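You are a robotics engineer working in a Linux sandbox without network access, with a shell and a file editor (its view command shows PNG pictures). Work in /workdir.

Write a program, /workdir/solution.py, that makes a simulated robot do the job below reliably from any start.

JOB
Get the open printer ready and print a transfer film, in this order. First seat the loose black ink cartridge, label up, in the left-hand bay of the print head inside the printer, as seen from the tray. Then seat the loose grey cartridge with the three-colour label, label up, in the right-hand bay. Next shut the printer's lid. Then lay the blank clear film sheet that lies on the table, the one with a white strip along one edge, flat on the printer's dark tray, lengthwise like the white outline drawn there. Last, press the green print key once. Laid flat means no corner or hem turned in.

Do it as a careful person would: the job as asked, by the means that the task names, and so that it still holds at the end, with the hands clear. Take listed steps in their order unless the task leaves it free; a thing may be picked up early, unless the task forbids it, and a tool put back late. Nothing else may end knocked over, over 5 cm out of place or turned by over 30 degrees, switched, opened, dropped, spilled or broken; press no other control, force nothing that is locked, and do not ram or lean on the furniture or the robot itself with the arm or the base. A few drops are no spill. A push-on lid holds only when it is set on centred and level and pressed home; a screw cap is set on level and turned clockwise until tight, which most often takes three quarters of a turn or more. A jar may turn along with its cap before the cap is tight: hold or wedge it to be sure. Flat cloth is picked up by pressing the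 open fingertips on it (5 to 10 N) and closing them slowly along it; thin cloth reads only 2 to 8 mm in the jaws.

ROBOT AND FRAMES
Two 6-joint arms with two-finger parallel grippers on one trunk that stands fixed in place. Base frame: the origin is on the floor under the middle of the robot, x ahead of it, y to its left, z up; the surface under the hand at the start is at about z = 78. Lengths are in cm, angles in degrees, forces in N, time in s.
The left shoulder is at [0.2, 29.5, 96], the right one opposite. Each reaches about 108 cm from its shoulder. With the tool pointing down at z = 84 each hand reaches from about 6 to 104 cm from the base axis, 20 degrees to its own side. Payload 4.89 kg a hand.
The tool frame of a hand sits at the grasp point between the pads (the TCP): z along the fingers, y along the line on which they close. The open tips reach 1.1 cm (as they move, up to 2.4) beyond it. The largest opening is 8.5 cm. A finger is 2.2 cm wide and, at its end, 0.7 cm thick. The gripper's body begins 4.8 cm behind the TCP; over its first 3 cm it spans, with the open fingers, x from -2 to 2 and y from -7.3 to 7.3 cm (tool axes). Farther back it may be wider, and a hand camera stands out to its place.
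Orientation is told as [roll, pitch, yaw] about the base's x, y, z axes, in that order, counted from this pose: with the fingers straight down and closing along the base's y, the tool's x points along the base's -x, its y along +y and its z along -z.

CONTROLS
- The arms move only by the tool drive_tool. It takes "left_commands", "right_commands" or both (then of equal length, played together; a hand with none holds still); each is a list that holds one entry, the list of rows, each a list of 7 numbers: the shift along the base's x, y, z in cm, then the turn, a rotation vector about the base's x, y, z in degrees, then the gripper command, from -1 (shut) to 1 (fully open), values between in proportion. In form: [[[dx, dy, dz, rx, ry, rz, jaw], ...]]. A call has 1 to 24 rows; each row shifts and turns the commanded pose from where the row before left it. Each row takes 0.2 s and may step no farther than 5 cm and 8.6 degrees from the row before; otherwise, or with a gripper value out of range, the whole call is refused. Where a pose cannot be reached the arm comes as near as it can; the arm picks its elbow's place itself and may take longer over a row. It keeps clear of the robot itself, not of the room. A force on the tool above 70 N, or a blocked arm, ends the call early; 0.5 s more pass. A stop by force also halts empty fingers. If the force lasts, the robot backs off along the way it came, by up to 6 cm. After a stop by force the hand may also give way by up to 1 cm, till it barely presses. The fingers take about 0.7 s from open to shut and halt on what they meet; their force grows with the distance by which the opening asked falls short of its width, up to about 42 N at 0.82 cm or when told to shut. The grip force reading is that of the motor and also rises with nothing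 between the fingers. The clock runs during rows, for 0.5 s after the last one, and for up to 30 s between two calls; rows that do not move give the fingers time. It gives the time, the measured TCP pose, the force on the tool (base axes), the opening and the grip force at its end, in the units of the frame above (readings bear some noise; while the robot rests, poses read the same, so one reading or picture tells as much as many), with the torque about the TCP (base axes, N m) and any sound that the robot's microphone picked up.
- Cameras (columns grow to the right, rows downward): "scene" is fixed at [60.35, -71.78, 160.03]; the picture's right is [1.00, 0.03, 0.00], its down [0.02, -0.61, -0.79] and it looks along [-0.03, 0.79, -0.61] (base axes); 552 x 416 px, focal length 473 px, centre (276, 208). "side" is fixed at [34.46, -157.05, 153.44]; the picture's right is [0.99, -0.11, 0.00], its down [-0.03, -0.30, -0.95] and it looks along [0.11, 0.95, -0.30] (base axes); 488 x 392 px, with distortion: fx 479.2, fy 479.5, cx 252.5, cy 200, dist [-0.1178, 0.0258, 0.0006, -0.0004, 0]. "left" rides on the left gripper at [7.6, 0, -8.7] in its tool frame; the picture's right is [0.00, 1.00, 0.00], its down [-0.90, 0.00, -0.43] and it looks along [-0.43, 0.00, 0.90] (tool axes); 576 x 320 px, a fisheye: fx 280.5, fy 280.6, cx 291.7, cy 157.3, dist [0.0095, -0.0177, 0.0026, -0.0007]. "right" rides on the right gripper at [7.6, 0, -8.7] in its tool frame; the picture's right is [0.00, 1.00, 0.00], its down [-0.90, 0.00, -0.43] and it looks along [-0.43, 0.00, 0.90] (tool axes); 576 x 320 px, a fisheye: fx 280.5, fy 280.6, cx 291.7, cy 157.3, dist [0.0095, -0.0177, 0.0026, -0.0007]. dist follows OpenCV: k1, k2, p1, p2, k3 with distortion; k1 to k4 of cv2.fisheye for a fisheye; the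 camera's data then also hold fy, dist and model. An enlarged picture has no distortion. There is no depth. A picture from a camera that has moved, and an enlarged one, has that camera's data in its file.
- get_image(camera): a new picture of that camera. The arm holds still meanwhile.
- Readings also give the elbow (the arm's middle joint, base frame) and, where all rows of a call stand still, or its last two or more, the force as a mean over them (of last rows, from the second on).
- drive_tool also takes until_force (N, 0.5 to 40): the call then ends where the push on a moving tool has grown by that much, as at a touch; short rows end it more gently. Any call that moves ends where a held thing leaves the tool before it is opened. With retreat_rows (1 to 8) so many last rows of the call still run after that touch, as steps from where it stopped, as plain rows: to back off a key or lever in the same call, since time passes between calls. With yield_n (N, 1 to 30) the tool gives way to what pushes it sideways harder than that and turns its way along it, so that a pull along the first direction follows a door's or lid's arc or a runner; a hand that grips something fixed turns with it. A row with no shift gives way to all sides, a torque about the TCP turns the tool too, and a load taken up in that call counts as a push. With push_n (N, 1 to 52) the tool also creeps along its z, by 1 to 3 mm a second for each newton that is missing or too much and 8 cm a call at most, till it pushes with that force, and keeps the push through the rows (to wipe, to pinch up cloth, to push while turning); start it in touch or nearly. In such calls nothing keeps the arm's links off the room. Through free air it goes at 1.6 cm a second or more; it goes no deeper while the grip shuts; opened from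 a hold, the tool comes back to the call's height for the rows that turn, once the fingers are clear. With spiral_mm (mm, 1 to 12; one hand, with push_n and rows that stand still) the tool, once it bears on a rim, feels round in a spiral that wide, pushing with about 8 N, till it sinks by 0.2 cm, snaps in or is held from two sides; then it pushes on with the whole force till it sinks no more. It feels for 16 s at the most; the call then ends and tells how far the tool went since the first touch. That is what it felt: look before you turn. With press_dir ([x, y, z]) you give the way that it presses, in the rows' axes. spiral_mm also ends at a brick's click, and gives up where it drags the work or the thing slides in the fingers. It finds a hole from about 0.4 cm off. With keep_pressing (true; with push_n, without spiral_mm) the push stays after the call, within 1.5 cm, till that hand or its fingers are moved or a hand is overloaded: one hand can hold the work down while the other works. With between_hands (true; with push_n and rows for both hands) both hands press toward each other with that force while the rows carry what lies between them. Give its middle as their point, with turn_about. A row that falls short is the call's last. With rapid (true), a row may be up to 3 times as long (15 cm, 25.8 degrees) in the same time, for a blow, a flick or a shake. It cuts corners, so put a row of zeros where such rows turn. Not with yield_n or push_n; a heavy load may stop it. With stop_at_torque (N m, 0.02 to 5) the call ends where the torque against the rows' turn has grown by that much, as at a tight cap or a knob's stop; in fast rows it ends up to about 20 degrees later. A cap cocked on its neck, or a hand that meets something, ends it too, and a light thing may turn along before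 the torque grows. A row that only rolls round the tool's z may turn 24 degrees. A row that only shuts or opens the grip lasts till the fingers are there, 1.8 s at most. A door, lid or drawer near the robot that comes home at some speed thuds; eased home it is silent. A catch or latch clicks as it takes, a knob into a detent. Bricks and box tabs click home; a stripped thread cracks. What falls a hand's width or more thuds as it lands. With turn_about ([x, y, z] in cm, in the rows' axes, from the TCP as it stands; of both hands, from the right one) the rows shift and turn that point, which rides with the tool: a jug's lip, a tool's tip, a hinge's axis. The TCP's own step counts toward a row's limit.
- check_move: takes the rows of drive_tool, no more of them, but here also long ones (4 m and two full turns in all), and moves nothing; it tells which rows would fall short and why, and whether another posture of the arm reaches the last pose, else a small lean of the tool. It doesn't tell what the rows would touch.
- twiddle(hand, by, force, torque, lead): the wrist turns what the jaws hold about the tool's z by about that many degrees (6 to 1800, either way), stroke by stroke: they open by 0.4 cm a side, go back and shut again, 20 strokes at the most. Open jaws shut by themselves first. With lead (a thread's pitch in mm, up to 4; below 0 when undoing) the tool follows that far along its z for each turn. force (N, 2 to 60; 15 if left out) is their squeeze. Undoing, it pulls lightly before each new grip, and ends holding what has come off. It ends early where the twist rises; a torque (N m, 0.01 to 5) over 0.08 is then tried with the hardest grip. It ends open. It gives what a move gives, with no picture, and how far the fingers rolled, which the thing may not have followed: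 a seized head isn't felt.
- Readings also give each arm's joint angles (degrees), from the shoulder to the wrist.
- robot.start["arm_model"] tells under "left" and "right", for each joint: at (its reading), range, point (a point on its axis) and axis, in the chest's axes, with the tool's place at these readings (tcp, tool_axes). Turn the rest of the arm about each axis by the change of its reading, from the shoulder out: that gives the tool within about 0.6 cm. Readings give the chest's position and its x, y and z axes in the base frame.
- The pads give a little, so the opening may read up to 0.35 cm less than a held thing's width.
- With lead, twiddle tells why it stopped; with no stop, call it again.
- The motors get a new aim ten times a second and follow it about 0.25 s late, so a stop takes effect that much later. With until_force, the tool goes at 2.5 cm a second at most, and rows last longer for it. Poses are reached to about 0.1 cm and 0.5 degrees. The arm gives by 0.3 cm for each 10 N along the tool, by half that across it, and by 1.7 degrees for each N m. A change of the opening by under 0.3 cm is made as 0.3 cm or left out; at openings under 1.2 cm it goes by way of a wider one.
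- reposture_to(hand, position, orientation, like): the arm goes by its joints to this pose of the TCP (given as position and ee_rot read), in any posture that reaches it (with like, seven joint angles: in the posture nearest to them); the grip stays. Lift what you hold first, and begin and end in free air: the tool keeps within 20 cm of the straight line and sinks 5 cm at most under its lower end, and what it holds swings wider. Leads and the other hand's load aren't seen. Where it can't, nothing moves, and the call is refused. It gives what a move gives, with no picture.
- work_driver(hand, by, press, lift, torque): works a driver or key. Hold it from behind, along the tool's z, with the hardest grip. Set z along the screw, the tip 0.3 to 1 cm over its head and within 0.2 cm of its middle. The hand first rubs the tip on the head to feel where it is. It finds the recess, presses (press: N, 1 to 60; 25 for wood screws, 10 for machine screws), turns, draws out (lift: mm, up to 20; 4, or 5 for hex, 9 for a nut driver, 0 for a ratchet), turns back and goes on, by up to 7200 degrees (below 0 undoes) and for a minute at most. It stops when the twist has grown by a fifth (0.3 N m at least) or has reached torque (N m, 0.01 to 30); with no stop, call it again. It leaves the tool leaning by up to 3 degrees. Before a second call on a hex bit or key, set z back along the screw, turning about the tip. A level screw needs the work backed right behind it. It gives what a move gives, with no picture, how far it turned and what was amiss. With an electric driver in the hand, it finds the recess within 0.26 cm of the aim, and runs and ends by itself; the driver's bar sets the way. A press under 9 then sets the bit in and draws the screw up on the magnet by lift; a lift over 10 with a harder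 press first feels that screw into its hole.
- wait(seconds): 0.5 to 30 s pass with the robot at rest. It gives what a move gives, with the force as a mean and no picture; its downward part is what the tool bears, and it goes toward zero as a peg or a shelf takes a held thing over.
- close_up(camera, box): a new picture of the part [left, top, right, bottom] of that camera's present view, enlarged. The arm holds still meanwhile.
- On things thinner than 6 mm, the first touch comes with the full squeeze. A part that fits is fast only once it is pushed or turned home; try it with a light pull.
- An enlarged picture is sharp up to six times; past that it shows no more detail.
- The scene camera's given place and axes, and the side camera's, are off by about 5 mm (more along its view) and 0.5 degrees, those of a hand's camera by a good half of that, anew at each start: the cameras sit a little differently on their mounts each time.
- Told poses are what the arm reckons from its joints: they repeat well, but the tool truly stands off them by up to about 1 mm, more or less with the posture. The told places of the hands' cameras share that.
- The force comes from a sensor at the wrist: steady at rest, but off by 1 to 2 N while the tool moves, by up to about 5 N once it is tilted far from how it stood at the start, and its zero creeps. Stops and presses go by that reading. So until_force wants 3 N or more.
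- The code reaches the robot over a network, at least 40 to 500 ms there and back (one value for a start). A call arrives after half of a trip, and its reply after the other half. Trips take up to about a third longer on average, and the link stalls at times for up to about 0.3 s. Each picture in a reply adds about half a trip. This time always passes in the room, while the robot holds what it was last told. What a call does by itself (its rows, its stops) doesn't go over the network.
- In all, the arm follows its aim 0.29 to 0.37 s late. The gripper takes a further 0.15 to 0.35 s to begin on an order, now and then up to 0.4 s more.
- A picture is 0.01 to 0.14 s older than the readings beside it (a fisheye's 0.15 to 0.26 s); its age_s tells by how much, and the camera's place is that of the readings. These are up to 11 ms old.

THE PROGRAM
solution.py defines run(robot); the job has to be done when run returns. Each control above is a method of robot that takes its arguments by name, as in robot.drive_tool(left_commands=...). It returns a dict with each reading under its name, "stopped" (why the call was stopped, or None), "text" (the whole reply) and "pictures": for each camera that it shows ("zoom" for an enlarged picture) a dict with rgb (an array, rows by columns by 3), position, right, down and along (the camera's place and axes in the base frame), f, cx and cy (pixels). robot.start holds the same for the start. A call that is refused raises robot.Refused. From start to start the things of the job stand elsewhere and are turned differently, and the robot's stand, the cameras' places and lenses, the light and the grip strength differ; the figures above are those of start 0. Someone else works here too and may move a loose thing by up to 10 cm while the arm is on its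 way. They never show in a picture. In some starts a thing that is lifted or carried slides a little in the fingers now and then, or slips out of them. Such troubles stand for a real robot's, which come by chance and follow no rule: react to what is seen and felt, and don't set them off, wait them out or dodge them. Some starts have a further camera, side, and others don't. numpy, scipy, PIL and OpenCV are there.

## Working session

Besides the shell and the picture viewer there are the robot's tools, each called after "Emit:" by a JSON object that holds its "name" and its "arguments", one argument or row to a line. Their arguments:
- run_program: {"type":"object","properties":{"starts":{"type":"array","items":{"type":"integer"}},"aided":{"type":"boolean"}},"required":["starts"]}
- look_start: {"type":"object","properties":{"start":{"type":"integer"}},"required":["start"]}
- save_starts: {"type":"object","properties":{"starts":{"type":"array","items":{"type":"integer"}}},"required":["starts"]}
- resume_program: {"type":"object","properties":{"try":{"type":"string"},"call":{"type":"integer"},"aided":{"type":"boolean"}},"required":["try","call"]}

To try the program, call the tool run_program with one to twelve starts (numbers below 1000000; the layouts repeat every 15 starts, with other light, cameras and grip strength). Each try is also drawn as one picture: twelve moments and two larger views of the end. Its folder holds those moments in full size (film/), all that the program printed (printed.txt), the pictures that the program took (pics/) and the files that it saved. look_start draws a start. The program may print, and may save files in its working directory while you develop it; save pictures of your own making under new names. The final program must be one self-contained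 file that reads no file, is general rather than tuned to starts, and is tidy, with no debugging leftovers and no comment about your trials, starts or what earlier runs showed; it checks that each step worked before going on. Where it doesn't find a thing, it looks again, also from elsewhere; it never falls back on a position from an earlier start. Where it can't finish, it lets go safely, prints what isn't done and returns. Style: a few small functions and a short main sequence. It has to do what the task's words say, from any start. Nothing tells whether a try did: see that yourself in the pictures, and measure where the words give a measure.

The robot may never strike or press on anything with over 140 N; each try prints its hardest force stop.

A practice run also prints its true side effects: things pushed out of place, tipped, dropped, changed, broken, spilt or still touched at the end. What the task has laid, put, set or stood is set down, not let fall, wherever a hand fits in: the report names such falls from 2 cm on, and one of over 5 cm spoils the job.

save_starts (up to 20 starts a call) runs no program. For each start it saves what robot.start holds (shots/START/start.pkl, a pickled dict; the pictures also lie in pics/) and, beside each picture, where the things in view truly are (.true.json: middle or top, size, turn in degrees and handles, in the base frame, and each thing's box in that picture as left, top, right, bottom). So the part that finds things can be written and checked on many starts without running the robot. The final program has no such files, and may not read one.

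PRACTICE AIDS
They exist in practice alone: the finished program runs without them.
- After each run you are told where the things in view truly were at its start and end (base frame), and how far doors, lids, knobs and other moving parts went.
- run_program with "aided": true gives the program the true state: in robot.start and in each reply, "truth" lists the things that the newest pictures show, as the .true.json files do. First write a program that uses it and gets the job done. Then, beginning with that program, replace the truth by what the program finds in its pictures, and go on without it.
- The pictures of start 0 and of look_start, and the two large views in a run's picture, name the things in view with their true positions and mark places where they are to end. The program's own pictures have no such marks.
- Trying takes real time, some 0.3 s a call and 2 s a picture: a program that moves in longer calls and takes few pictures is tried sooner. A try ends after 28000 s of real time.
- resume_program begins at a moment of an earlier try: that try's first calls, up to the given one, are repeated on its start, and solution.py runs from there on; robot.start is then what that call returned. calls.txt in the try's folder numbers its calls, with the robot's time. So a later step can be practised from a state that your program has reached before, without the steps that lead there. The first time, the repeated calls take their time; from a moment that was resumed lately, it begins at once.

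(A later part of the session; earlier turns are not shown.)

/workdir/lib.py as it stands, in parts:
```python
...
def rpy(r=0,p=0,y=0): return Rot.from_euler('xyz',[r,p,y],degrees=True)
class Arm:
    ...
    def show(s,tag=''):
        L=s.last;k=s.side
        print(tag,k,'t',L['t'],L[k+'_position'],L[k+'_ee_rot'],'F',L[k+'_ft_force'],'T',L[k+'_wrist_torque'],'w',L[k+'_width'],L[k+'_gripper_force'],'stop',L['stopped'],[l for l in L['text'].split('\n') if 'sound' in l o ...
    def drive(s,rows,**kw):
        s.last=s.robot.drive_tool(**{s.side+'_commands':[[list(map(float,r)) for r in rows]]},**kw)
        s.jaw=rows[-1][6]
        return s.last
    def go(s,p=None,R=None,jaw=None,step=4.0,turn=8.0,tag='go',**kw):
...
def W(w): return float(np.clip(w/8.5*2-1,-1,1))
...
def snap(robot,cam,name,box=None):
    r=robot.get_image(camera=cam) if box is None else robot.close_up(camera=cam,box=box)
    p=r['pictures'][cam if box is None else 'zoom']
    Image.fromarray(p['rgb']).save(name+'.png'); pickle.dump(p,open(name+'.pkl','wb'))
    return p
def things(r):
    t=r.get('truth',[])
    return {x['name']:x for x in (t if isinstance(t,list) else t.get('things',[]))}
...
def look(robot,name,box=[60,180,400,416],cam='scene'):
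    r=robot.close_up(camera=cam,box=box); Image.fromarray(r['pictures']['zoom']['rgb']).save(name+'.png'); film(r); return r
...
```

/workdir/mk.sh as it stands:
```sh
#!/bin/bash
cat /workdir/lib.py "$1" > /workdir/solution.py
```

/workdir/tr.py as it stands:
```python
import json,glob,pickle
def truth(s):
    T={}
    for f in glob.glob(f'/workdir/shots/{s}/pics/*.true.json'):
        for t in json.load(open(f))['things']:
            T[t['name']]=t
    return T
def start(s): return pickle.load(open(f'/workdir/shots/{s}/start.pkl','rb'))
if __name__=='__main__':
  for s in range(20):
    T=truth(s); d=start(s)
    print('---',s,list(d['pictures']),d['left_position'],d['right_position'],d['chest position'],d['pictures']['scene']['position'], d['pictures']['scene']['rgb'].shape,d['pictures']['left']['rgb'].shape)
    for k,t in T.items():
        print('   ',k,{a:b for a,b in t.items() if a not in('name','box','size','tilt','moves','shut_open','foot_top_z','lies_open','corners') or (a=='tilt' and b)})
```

View /workdir/v/m1.png

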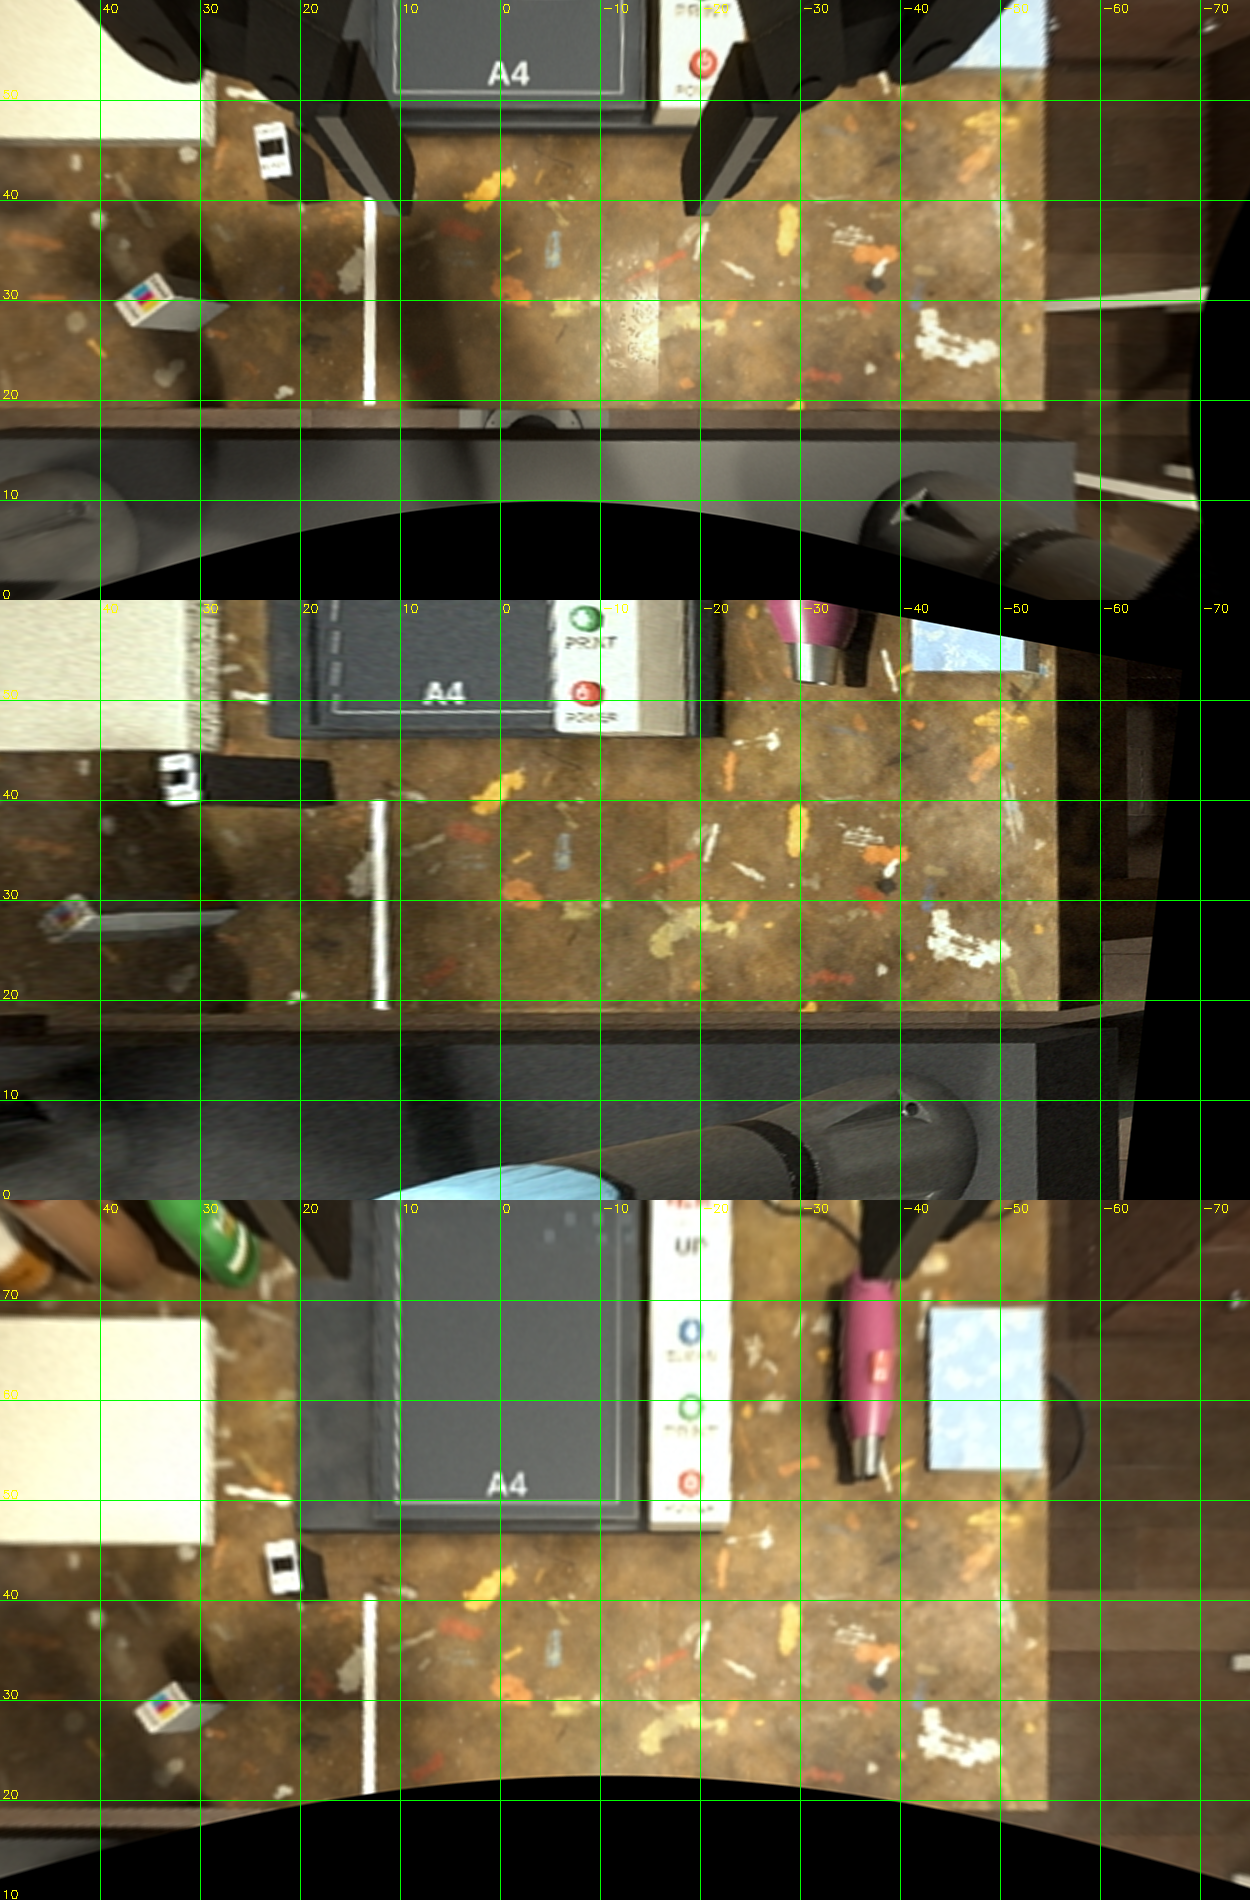

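```bash
cd /workdir; cat > e4.py <<'E'
def run(robot):
    T=things(robot.start); f=np.array(T['blank film']['centre']); tr=f+[33.5,0,3.5]
    y0=0
    R=Arm(robot,'right'); L=Arm(robot,'left')
    L.go([35,40,125],rpy())
    w0=8.4
    for w1 in (6.5,5,4,3,2):
        print('=====',w1)
        R.go(f+[0,0,8],rpy(0,0,y0),jaw=W(w0))
        R.go(f+[0,0,1.9],rpy(0,0,y0))
        R.go(f+[0,0,0],until_force=4,step=0.3)
        R.drive([[0,0,0,0,0,0,W(w0)]]*2,push_n=5); R.show()
        R.drive([[0,0,0,0,0,0,W(w)] for w in np.linspace(w0,w1,8)],push_n=5); R.show()
        z=R.pos
        look(robot,'d1_%g'%w1)
        R.go(R.pos+[0,0,5],step=1)
        look(robot,'d2_%g'%w1)
        R.go(z+[0,0,0.3],step=1)
        R.go(z+[0,0,5],step=1,jaw=1)
        r=look(robot,'d3_%g'%w1)
        f[:2]=things(r)['blank film']['centre'][:2]
E
./mk.sh e4.py
```

```text
(no output)
```

Emit:
{"name": "run_program", "arguments": {
  "starts": [0],
  "aided": true
}}

```text
start 0: the program ran to its end; ended at 86 s after 56 calls; force stops 0; side effects: none; picture: runs/005_start0/film.png
truly, at the start (base frame, cm): black ink cartridge middle [42.1, 19.0, 80.9], turned -81.0 degrees; black cartridge bay top [84.8, 13.0, 84.0], turned -90.0 degrees; colour ink cartridge middle [29.2, 29.9, 80.9], turned -144.0 degrees; colour cartridge bay top [84.8, 6.0, 84.0], turned -90.0 degrees; printer lid middle [96.0, -1.0, 101.8], turned to 105.0 degrees (shut 0.0, open 105.0); blank film middle [30.0, -1.0, 78.0], its own corners [[40.5, -15.9, 78.0], [19.5, -15.9, 78.0], [19.5, 13.8, 78.0], [40.5, 13.8, 78.0]], 100% lying open; printer tray top [63.5, -1.0, 81.5], turned -90.0 degrees; print key middle [57.0, -18.3, 83.1], slid to -0.0 (shut 0.0, open 0.2)
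truly, at the end (base frame, cm): black ink cartridge middle [42.1, 19.0, 80.9], turned -81.0 degrees; black cartridge bay top [84.8, 13.0, 84.0], turned -90.0 degrees; colour ink cartridge middle [29.2, 29.9, 80.9], turned -144.0 degrees; colour cartridge bay top [84.8, 6.0, 84.0], turned -90.0 degrees; printer lid middle [96.0, -1.0, 101.8], turned to 105.0 degrees (shut 0.0, open 105.0); blank film middle [30.3, 0.1, 78.0], its own corners [[41.8, -14.0, 78.0], [20.9, -15.4, 78.0], [18.8, 14.2, 78.0], [39.8, 15.7, 78.0]], 100% lying open; printer tray top [63.5, -1.0, 81.5], turned -90.0 degrees; print key middle [57.0, -18.3, 83.1], slid to -0.0 (shut 0.0, open 0.2); power key middle [50.0, -18.3, 83.1], slid to -0.0 (shut 0.0, open 0.2); printer tray middle [63.5, -1.0, 81.1], slid to 0.0 (shut 0.0, open 34.8); clean key middle [64.0, -18.3, 83.1], slid to -0.0 (shut 0.0, open 0.2)
truly, parts that move: printer lid turns from 0 (shut) to 105 (open) degrees: 105 at the start, 105 to 105 on the way, 105 at the end; print key slides from 0 (shut) to 2 (open) mm: -0 at the start, -0 to -0 on the way, -0 at the end; power key slides from 0 (shut) to 2 (open) mm: -0 at the start, -0 to -0 on the way, -0 at the end; printer tray slides from 0 (shut) to 348 (open) mm: 0 at the start, 0 to 0 on the way, 0 at the end; clean key slides from 0 (shut) to 2 (open) mm: -0 at the start, -0 to -0 on the way, -0 at the end
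centre': [30.4, -0.8, 78.5], 'own_corners': [[41.3, -12.6, 78.1], [20.5, -13.4, 78.0], [19.3, 10.9, 78.1], [40.3, 11.8, 78.0]], 'top_z': 81.4, 'lies_open': 0.85}
go right t 62.8 [30.23, -0.83, 85.17] [-0.2, -0.2, 0.4] F [0.3, 0.2, -0.2] T [-0.03, 0.04, -0.01] w 2.76 0.4 stop None []
   FILM {'centre': [30.3, -0.8, 80.7], 'own_corners': [[41.5, -10.0, 78.0], [20.5, -11.3, 78.0], [19.1, 8.1, 78.0], [40.0, 9.7, 78.0]], 'top_z': 86.3, 'lies_open': 0.69}
go right t 65.2 [30.32, -0.72, 80.77] [-0.2, -0.1, 0.4] F [0.0, 0.0, 1.3] T [0.0, 0.0, 0.01] w 2.76 0.4 stop None []
go right t 67.1 [30.34, -0.76, 85.38] [-0.2, -0.1, 0.4] F [-0.7, 0.0, -0.5] T [-0.01, -0.1, 0.0] w 8.52 0.0 stop None []
   FILM {'centre': [30.1, -1.4, 78.0], 'own_corners': [[41.2, -15.8, 78.0], [20.2, -16.7, 78.0], [19.0, 13.0, 78.0], [40.0, 13.8, 78.0]], 'top_z': 78.1, 'lies_open': 1.0}
===== 2
go right t 68.7 [30.07, -1.37, 85.96] [-0.2, -0.1, -0.1] F [0.2, 0.2, 0.0] T [-0.04, 0.04, -0.01] w 8.52 0.1 stop None []
go right t 70.0 [30.14, -1.4, 79.92] [0.1, 0.2, -0.1] F [0.5, 0.4, -0.4] T [-0.05, 0.07, 0.0] w 8.52 0.0 stop None []
go right t 71.8 [30.19, -1.34, 79.31] [0.0, 0.0, -0.1] F [-0.7, 0.3, 3.2] T [-0.06, -0.07, -0.01] w 8.16 1.6 stop stopped in row 5 (right hand): the force on the tool changed by as much as was asked; the commanded pose now lies on the row's line, as far along as the tool got []
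 right t 73.8 [30.16, -1.33, 79.18] [0.1, 0.1, -0.1] F [-1.0, 1.5, 4.0] T [-0.1, -0.05, -0.02] w 8.49 2.0 stop None []
 right t 78.9 [30.15, -1.33, 80.49] [0.1, -0.1, -0.1] F [1.3, -0.1, 5.8] T [-0.1, -0.06, -0.01] w 1.89 1.7 stop None []
   FILM {'centre': [30.2, -1.5, 78.6], 'own_corners': [[41.4, -12.5, 78.0], [20.6, -13.9, 78.1], [19.1, 9.7, 78.0], [40.0, 10.5, 78.0]], 'top_z': 81.5, 'lies_open': 0.81}
go right t 81.3 [30.1, -1.36, 85.28] [0.1, 0.1, -0.1] F [-0.2, 0.1, -0.6] T [-0.01, -0.03, -0.02] w 1.89 0.6 stop None []
   FILM {'centre': [30.1, -1.5, 80.8], 'own_corners': [[41.4, -9.9, 78.0], [20.4, -11.4, 78.0], [19.0, 7.0, 78.0], [39.9, 7.9, 78.0]], 'top_z': 86.7, 'lies_open': 0.64}
go right t 83.6 [30.15, -1.35, 80.81] [0.1, 0.1, -0.1] F [0.3, 0.5, 1.6] T [-0.09, 0.05, 0.01] w 1.83 0.3 stop None []
go right t 85.6 [30.15, -1.37, 85.52] [0.2, 0.0, -0.1] F [0.0, 0.2, -0.2] T [-0.05, 0.0, -0.03] w 8.52 0.1 stop None []
   FILM {'centre': [30.3, 0.1, 78.0], 'own_corners': [[41.8, -14.0, 78.0], [20.9, -15.4, 78.0], [18.8, 14.2, 78.0], [39.8, 15.7, 78.0]], 'top_z': 78.1, 'lies_open': 1.0}
```

```bash
cd /workdir; grep -E "FILM|===|^ right" runs/005_start0/printed.txt | cut -c1-220
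```

```text
===== 6.5
 right t 10.0 [30.02, -0.97, 79.17] [0.0, -0.1, -0.1] F [-0.8, -0.5, 5.0] T [-0.04, -0.01, 0.0] w 8.49 1.3 stop None []
 right t 13.3 [30.06, -1.0, 79.8] [0.0, 0.1, -0.1] F [-0.1, -0.4, 7.0] T [-0.11, 0.01, -0.01] w 6.57 3.1 stop None []
   FILM {'centre': [30.1, -1.0, 78.4], 'own_corners': [[40.4, -15.0, 78.1], [19.6, -15.0, 78.0], [19.6, 13.0, 78.1], [40.6, 12.9, 78.0]], 'top_z': 80.4, 'lies_open': 0.95}
   FILM {'centre': [30.1, -0.9, 78.0], 'own_corners': [[40.7, -15.7, 78.0], [19.7, -15.9, 78.0], [19.5, 13.8, 78.0], [40.5, 14.0, 78.0]], 'top_z': 78.1, 'lies_open': 1.0}
   FILM {'centre': [30.1, -0.9, 78.0], 'own_corners': [[40.7, -15.7, 78.0], [19.7, -15.9, 78.0], [19.5, 13.8, 78.0], [40.5, 14.0, 78.0]], 'top_z': 78.1, 'lies_open': 1.0}
===== 5
 right t 25.1 [30.09, -0.84, 79.17] [-0.1, 0.0, -0.1] F [-0.7, -0.1, 5.1] T [-0.07, 0.0, 0.01] w 8.49 2.1 stop None []
 right t 29.3 [30.17, -0.84, 80.19] [0.0, 0.0, -0.1] F [-0.9, -0.4, 4.3] T [0.02, -0.09, 0.0] w 4.95 1.1 stop None []
   FILM {'centre': [30.2, -0.9, 78.5], 'own_corners': [[40.6, -14.1, 78.1], [19.8, -14.2, 78.0], [19.6, 12.2, 78.1], [40.6, 12.3, 78.0]], 'top_z': 81.0, 'lies_open': 0.9}
   FILM {'centre': [30.1, -0.9, 80.9], 'own_corners': [[40.9, -12.0, 78.0], [19.9, -12.7, 78.0], [19.4, 10.3, 78.0], [40.4, 10.6, 78.0]], 'top_z': 85.9, 'lies_open': 0.79}
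   FILM {'centre': [30.3, -0.3, 78.0], 'own_corners': [[40.9, -15.1, 78.0], [19.9, -15.2, 78.0], [19.7, 14.5, 78.0], [40.7, 14.6, 78.0]], 'top_z': 78.1, 'lies_open': 1.0}
===== 4
 right t 42.0 [30.34, -0.27, 79.18] [0.0, 0.0, -0.1] F [-1.1, -0.7, 5.1] T [-0.04, -0.03, -0.01] w 8.49 2.2 stop None []
 right t 44.7 [30.39, -0.25, 80.32] [0.1, -0.4, -0.2] F [0.7, 1.4, 7.6] T [-0.13, -0.01, 0.01] w 3.93 2.1 stop None []
   FILM {'centre': [30.4, -0.3, 78.5], 'own_corners': [[40.9, -13.0, 78.1], [20.1, -12.9, 78.0], [19.8, 12.2, 78.1], [40.8, 12.5, 78.0]], 'top_z': 81.3, 'lies_open': 0.89}
   FILM {'centre': [30.3, -0.3, 80.8], 'own_corners': [[41.1, -10.5, 78.0], [20.2, -11.2, 78.0], [19.4, 9.6, 78.0], [40.3, 10.9, 78.0]], 'top_z': 86.2, 'lies_open': 0.74}
   FILM {'centre': [30.3, -0.8, 78.0], 'own_corners': [[41.3, -15.3, 78.0], [20.3, -16.0, 78.0], [19.4, 13.7, 78.0], [40.3, 14.4, 78.0]], 'top_z': 78.1, 'lies_open': 1.0}
===== 3
 right t 57.3 [30.24, -0.78, 79.3] [0.0, 0.2, 0.4] F [-0.5, -0.5, 5.3] T [0.02, 0.0, 0.0] w 8.19 2.8 stop None []
 right t 60.5 [30.31, -0.74, 80.43] [-0.2, -0.1, 0.4] F [0.6, 1.2, 8.2] T [0.05, -0.01, 0.0] w 2.79 1.8 stop None []
   FILM {'centre': [30.4, -0.8, 78.5], 'own_corners': [[41.3, -12.6, 78.1], [20.5, -13.4, 78.0], [19.3, 10.9, 78.1], [40.3, 11.8, 78.0]], 'top_z': 81.4, 'lies_open': 0.85}
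   FILM {'centre': [30.3, -0.8, 80.7], 'own_corners': [[41.5, -10.0, 78.0], [20.5, -11.3, 78.0], [19.1, 8.1, 78.0], [40.0, 9.7, 78.0]], 'top_z': 86.3, 'lies_open': 0.69}
   FILM {'centre': [30.1, -1.4, 78.0], 'own_corners': [[41.2, -15.8, 78.0], [20.2, -16.7, 78.0], [19.0, 13.0, 78.0], [40.0, 13.8, 78.0]], 'top_z': 78.1, 'lies_open': 1.0}
===== 2
 right t 73.8 [30.16, -1.33, 79.18] [0.1, 0.1, -0.1] F [-1.0, 1.5, 4.0] T [-0.1, -0.05, -0.02] w 8.49 2.0 stop None []
 right t 78.9 [30.15, -1.33, 80.49] [0.1, -0.1, -0.1] F [1.3, -0.1, 5.8] T [-0.1, -0.06, -0.01] w 1.89 1.7 stop None []
   FILM {'centre': [30.2, -1.5, 78.6], 'own_corners': [[41.4, -12.5, 78.0], [20.6, -13.9, 78.1], [19.1, 9.7, 78.0], [40.0, 10.5, 78.0]], 'top_z': 81.5, 'lies_open': 0.81}
   FILM {'centre': [30.1, -1.5, 80.8], 'own_corners': [[41.4, -9.9, 78.0], [20.4, -11.4, 78.0], [19.0, 7.0, 78.0], [39.9, 7.9, 78.0]], 'top_z': 86.7, 'lies_open': 0.64}
   FILM {'centre': [30.3, 0.1, 78.0], 'own_corners': [[41.8, -14.0, 78.0], [20.9, -15.4, 78.0], [18.8, 14.2, 78.0], [39.8, 15.7, 78.0]], 'top_z': 78.1, 'lies_open': 1.0}
```

```bash
cd /workdir; python3 - <<'E' >> lib.py
from tr import *
print('KEYS=',{s:start(s)['left_position'] for s in range(20)})
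print("def which(robot): return min(KEYS,key=lambda s:np.abs(np.array(KEYS[s])-robot.start['left_position']).sum())")
E
cat > e5.py <<'E'
def run(robot):
    T=things(robot.start); f=np.array(T['blank film']['centre']); tr=f+[33.5,0,3.5]
    y0,w1={0:(0,3.0),1:(90,3.0),8:(0,2.0),9:(90,2.0),12:(90,4.0),4:(0,4.0)}[which(robot)]
    print('=== yaw0',y0,w1)
    R=Arm(robot,'right'); L=Arm(robot,'left')
    L.go([35,40,125],rpy())
    w0=8.4
    R.go(f+[0,0,8],rpy(0,0,y0),jaw=W(w0))
    R.go(f+[0,0,1.9],rpy(0,0,y0))
    R.go(f+[0,0,0],until_force=4,step=0.3)
    R.drive([[0,0,0,0,0,0,W(w0)]]*2,push_n=5); R.show()
    R.drive([[0,0,0,0,0,0,W(w)] for w in np.linspace(w0,w1,10)],push_n=5); R.show()
    look(robot,'d1')
    R.go(R.pos+[0,0,16],step=1.2)
    look(robot,'d2'); snap(robot,'right','c2')
    R.go(tr+[0,0,15],rpy(0,0,y0-90),step=1.5,turn=4)
    look(robot,'d3')
    R.go(tr+[0,0,2.7],step=1)
    look(robot,'d4')
    R.drive([[0,0,0,0,0,0,W(w)] for w in np.linspace(w1,w0,10)]+[[0,0,0,0,0,0,W(w0)]]*2); R.show()
    look(robot,'d5')
    R.go(R.pos+[0,0,5],step=1)
    R.go(tr+[-5,0,30],rpy(),jaw=1)
    look(robot,'d6')
    snap(robot,'right','c6')
E
./mk.sh e5.py
```

```text
(no output)
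```

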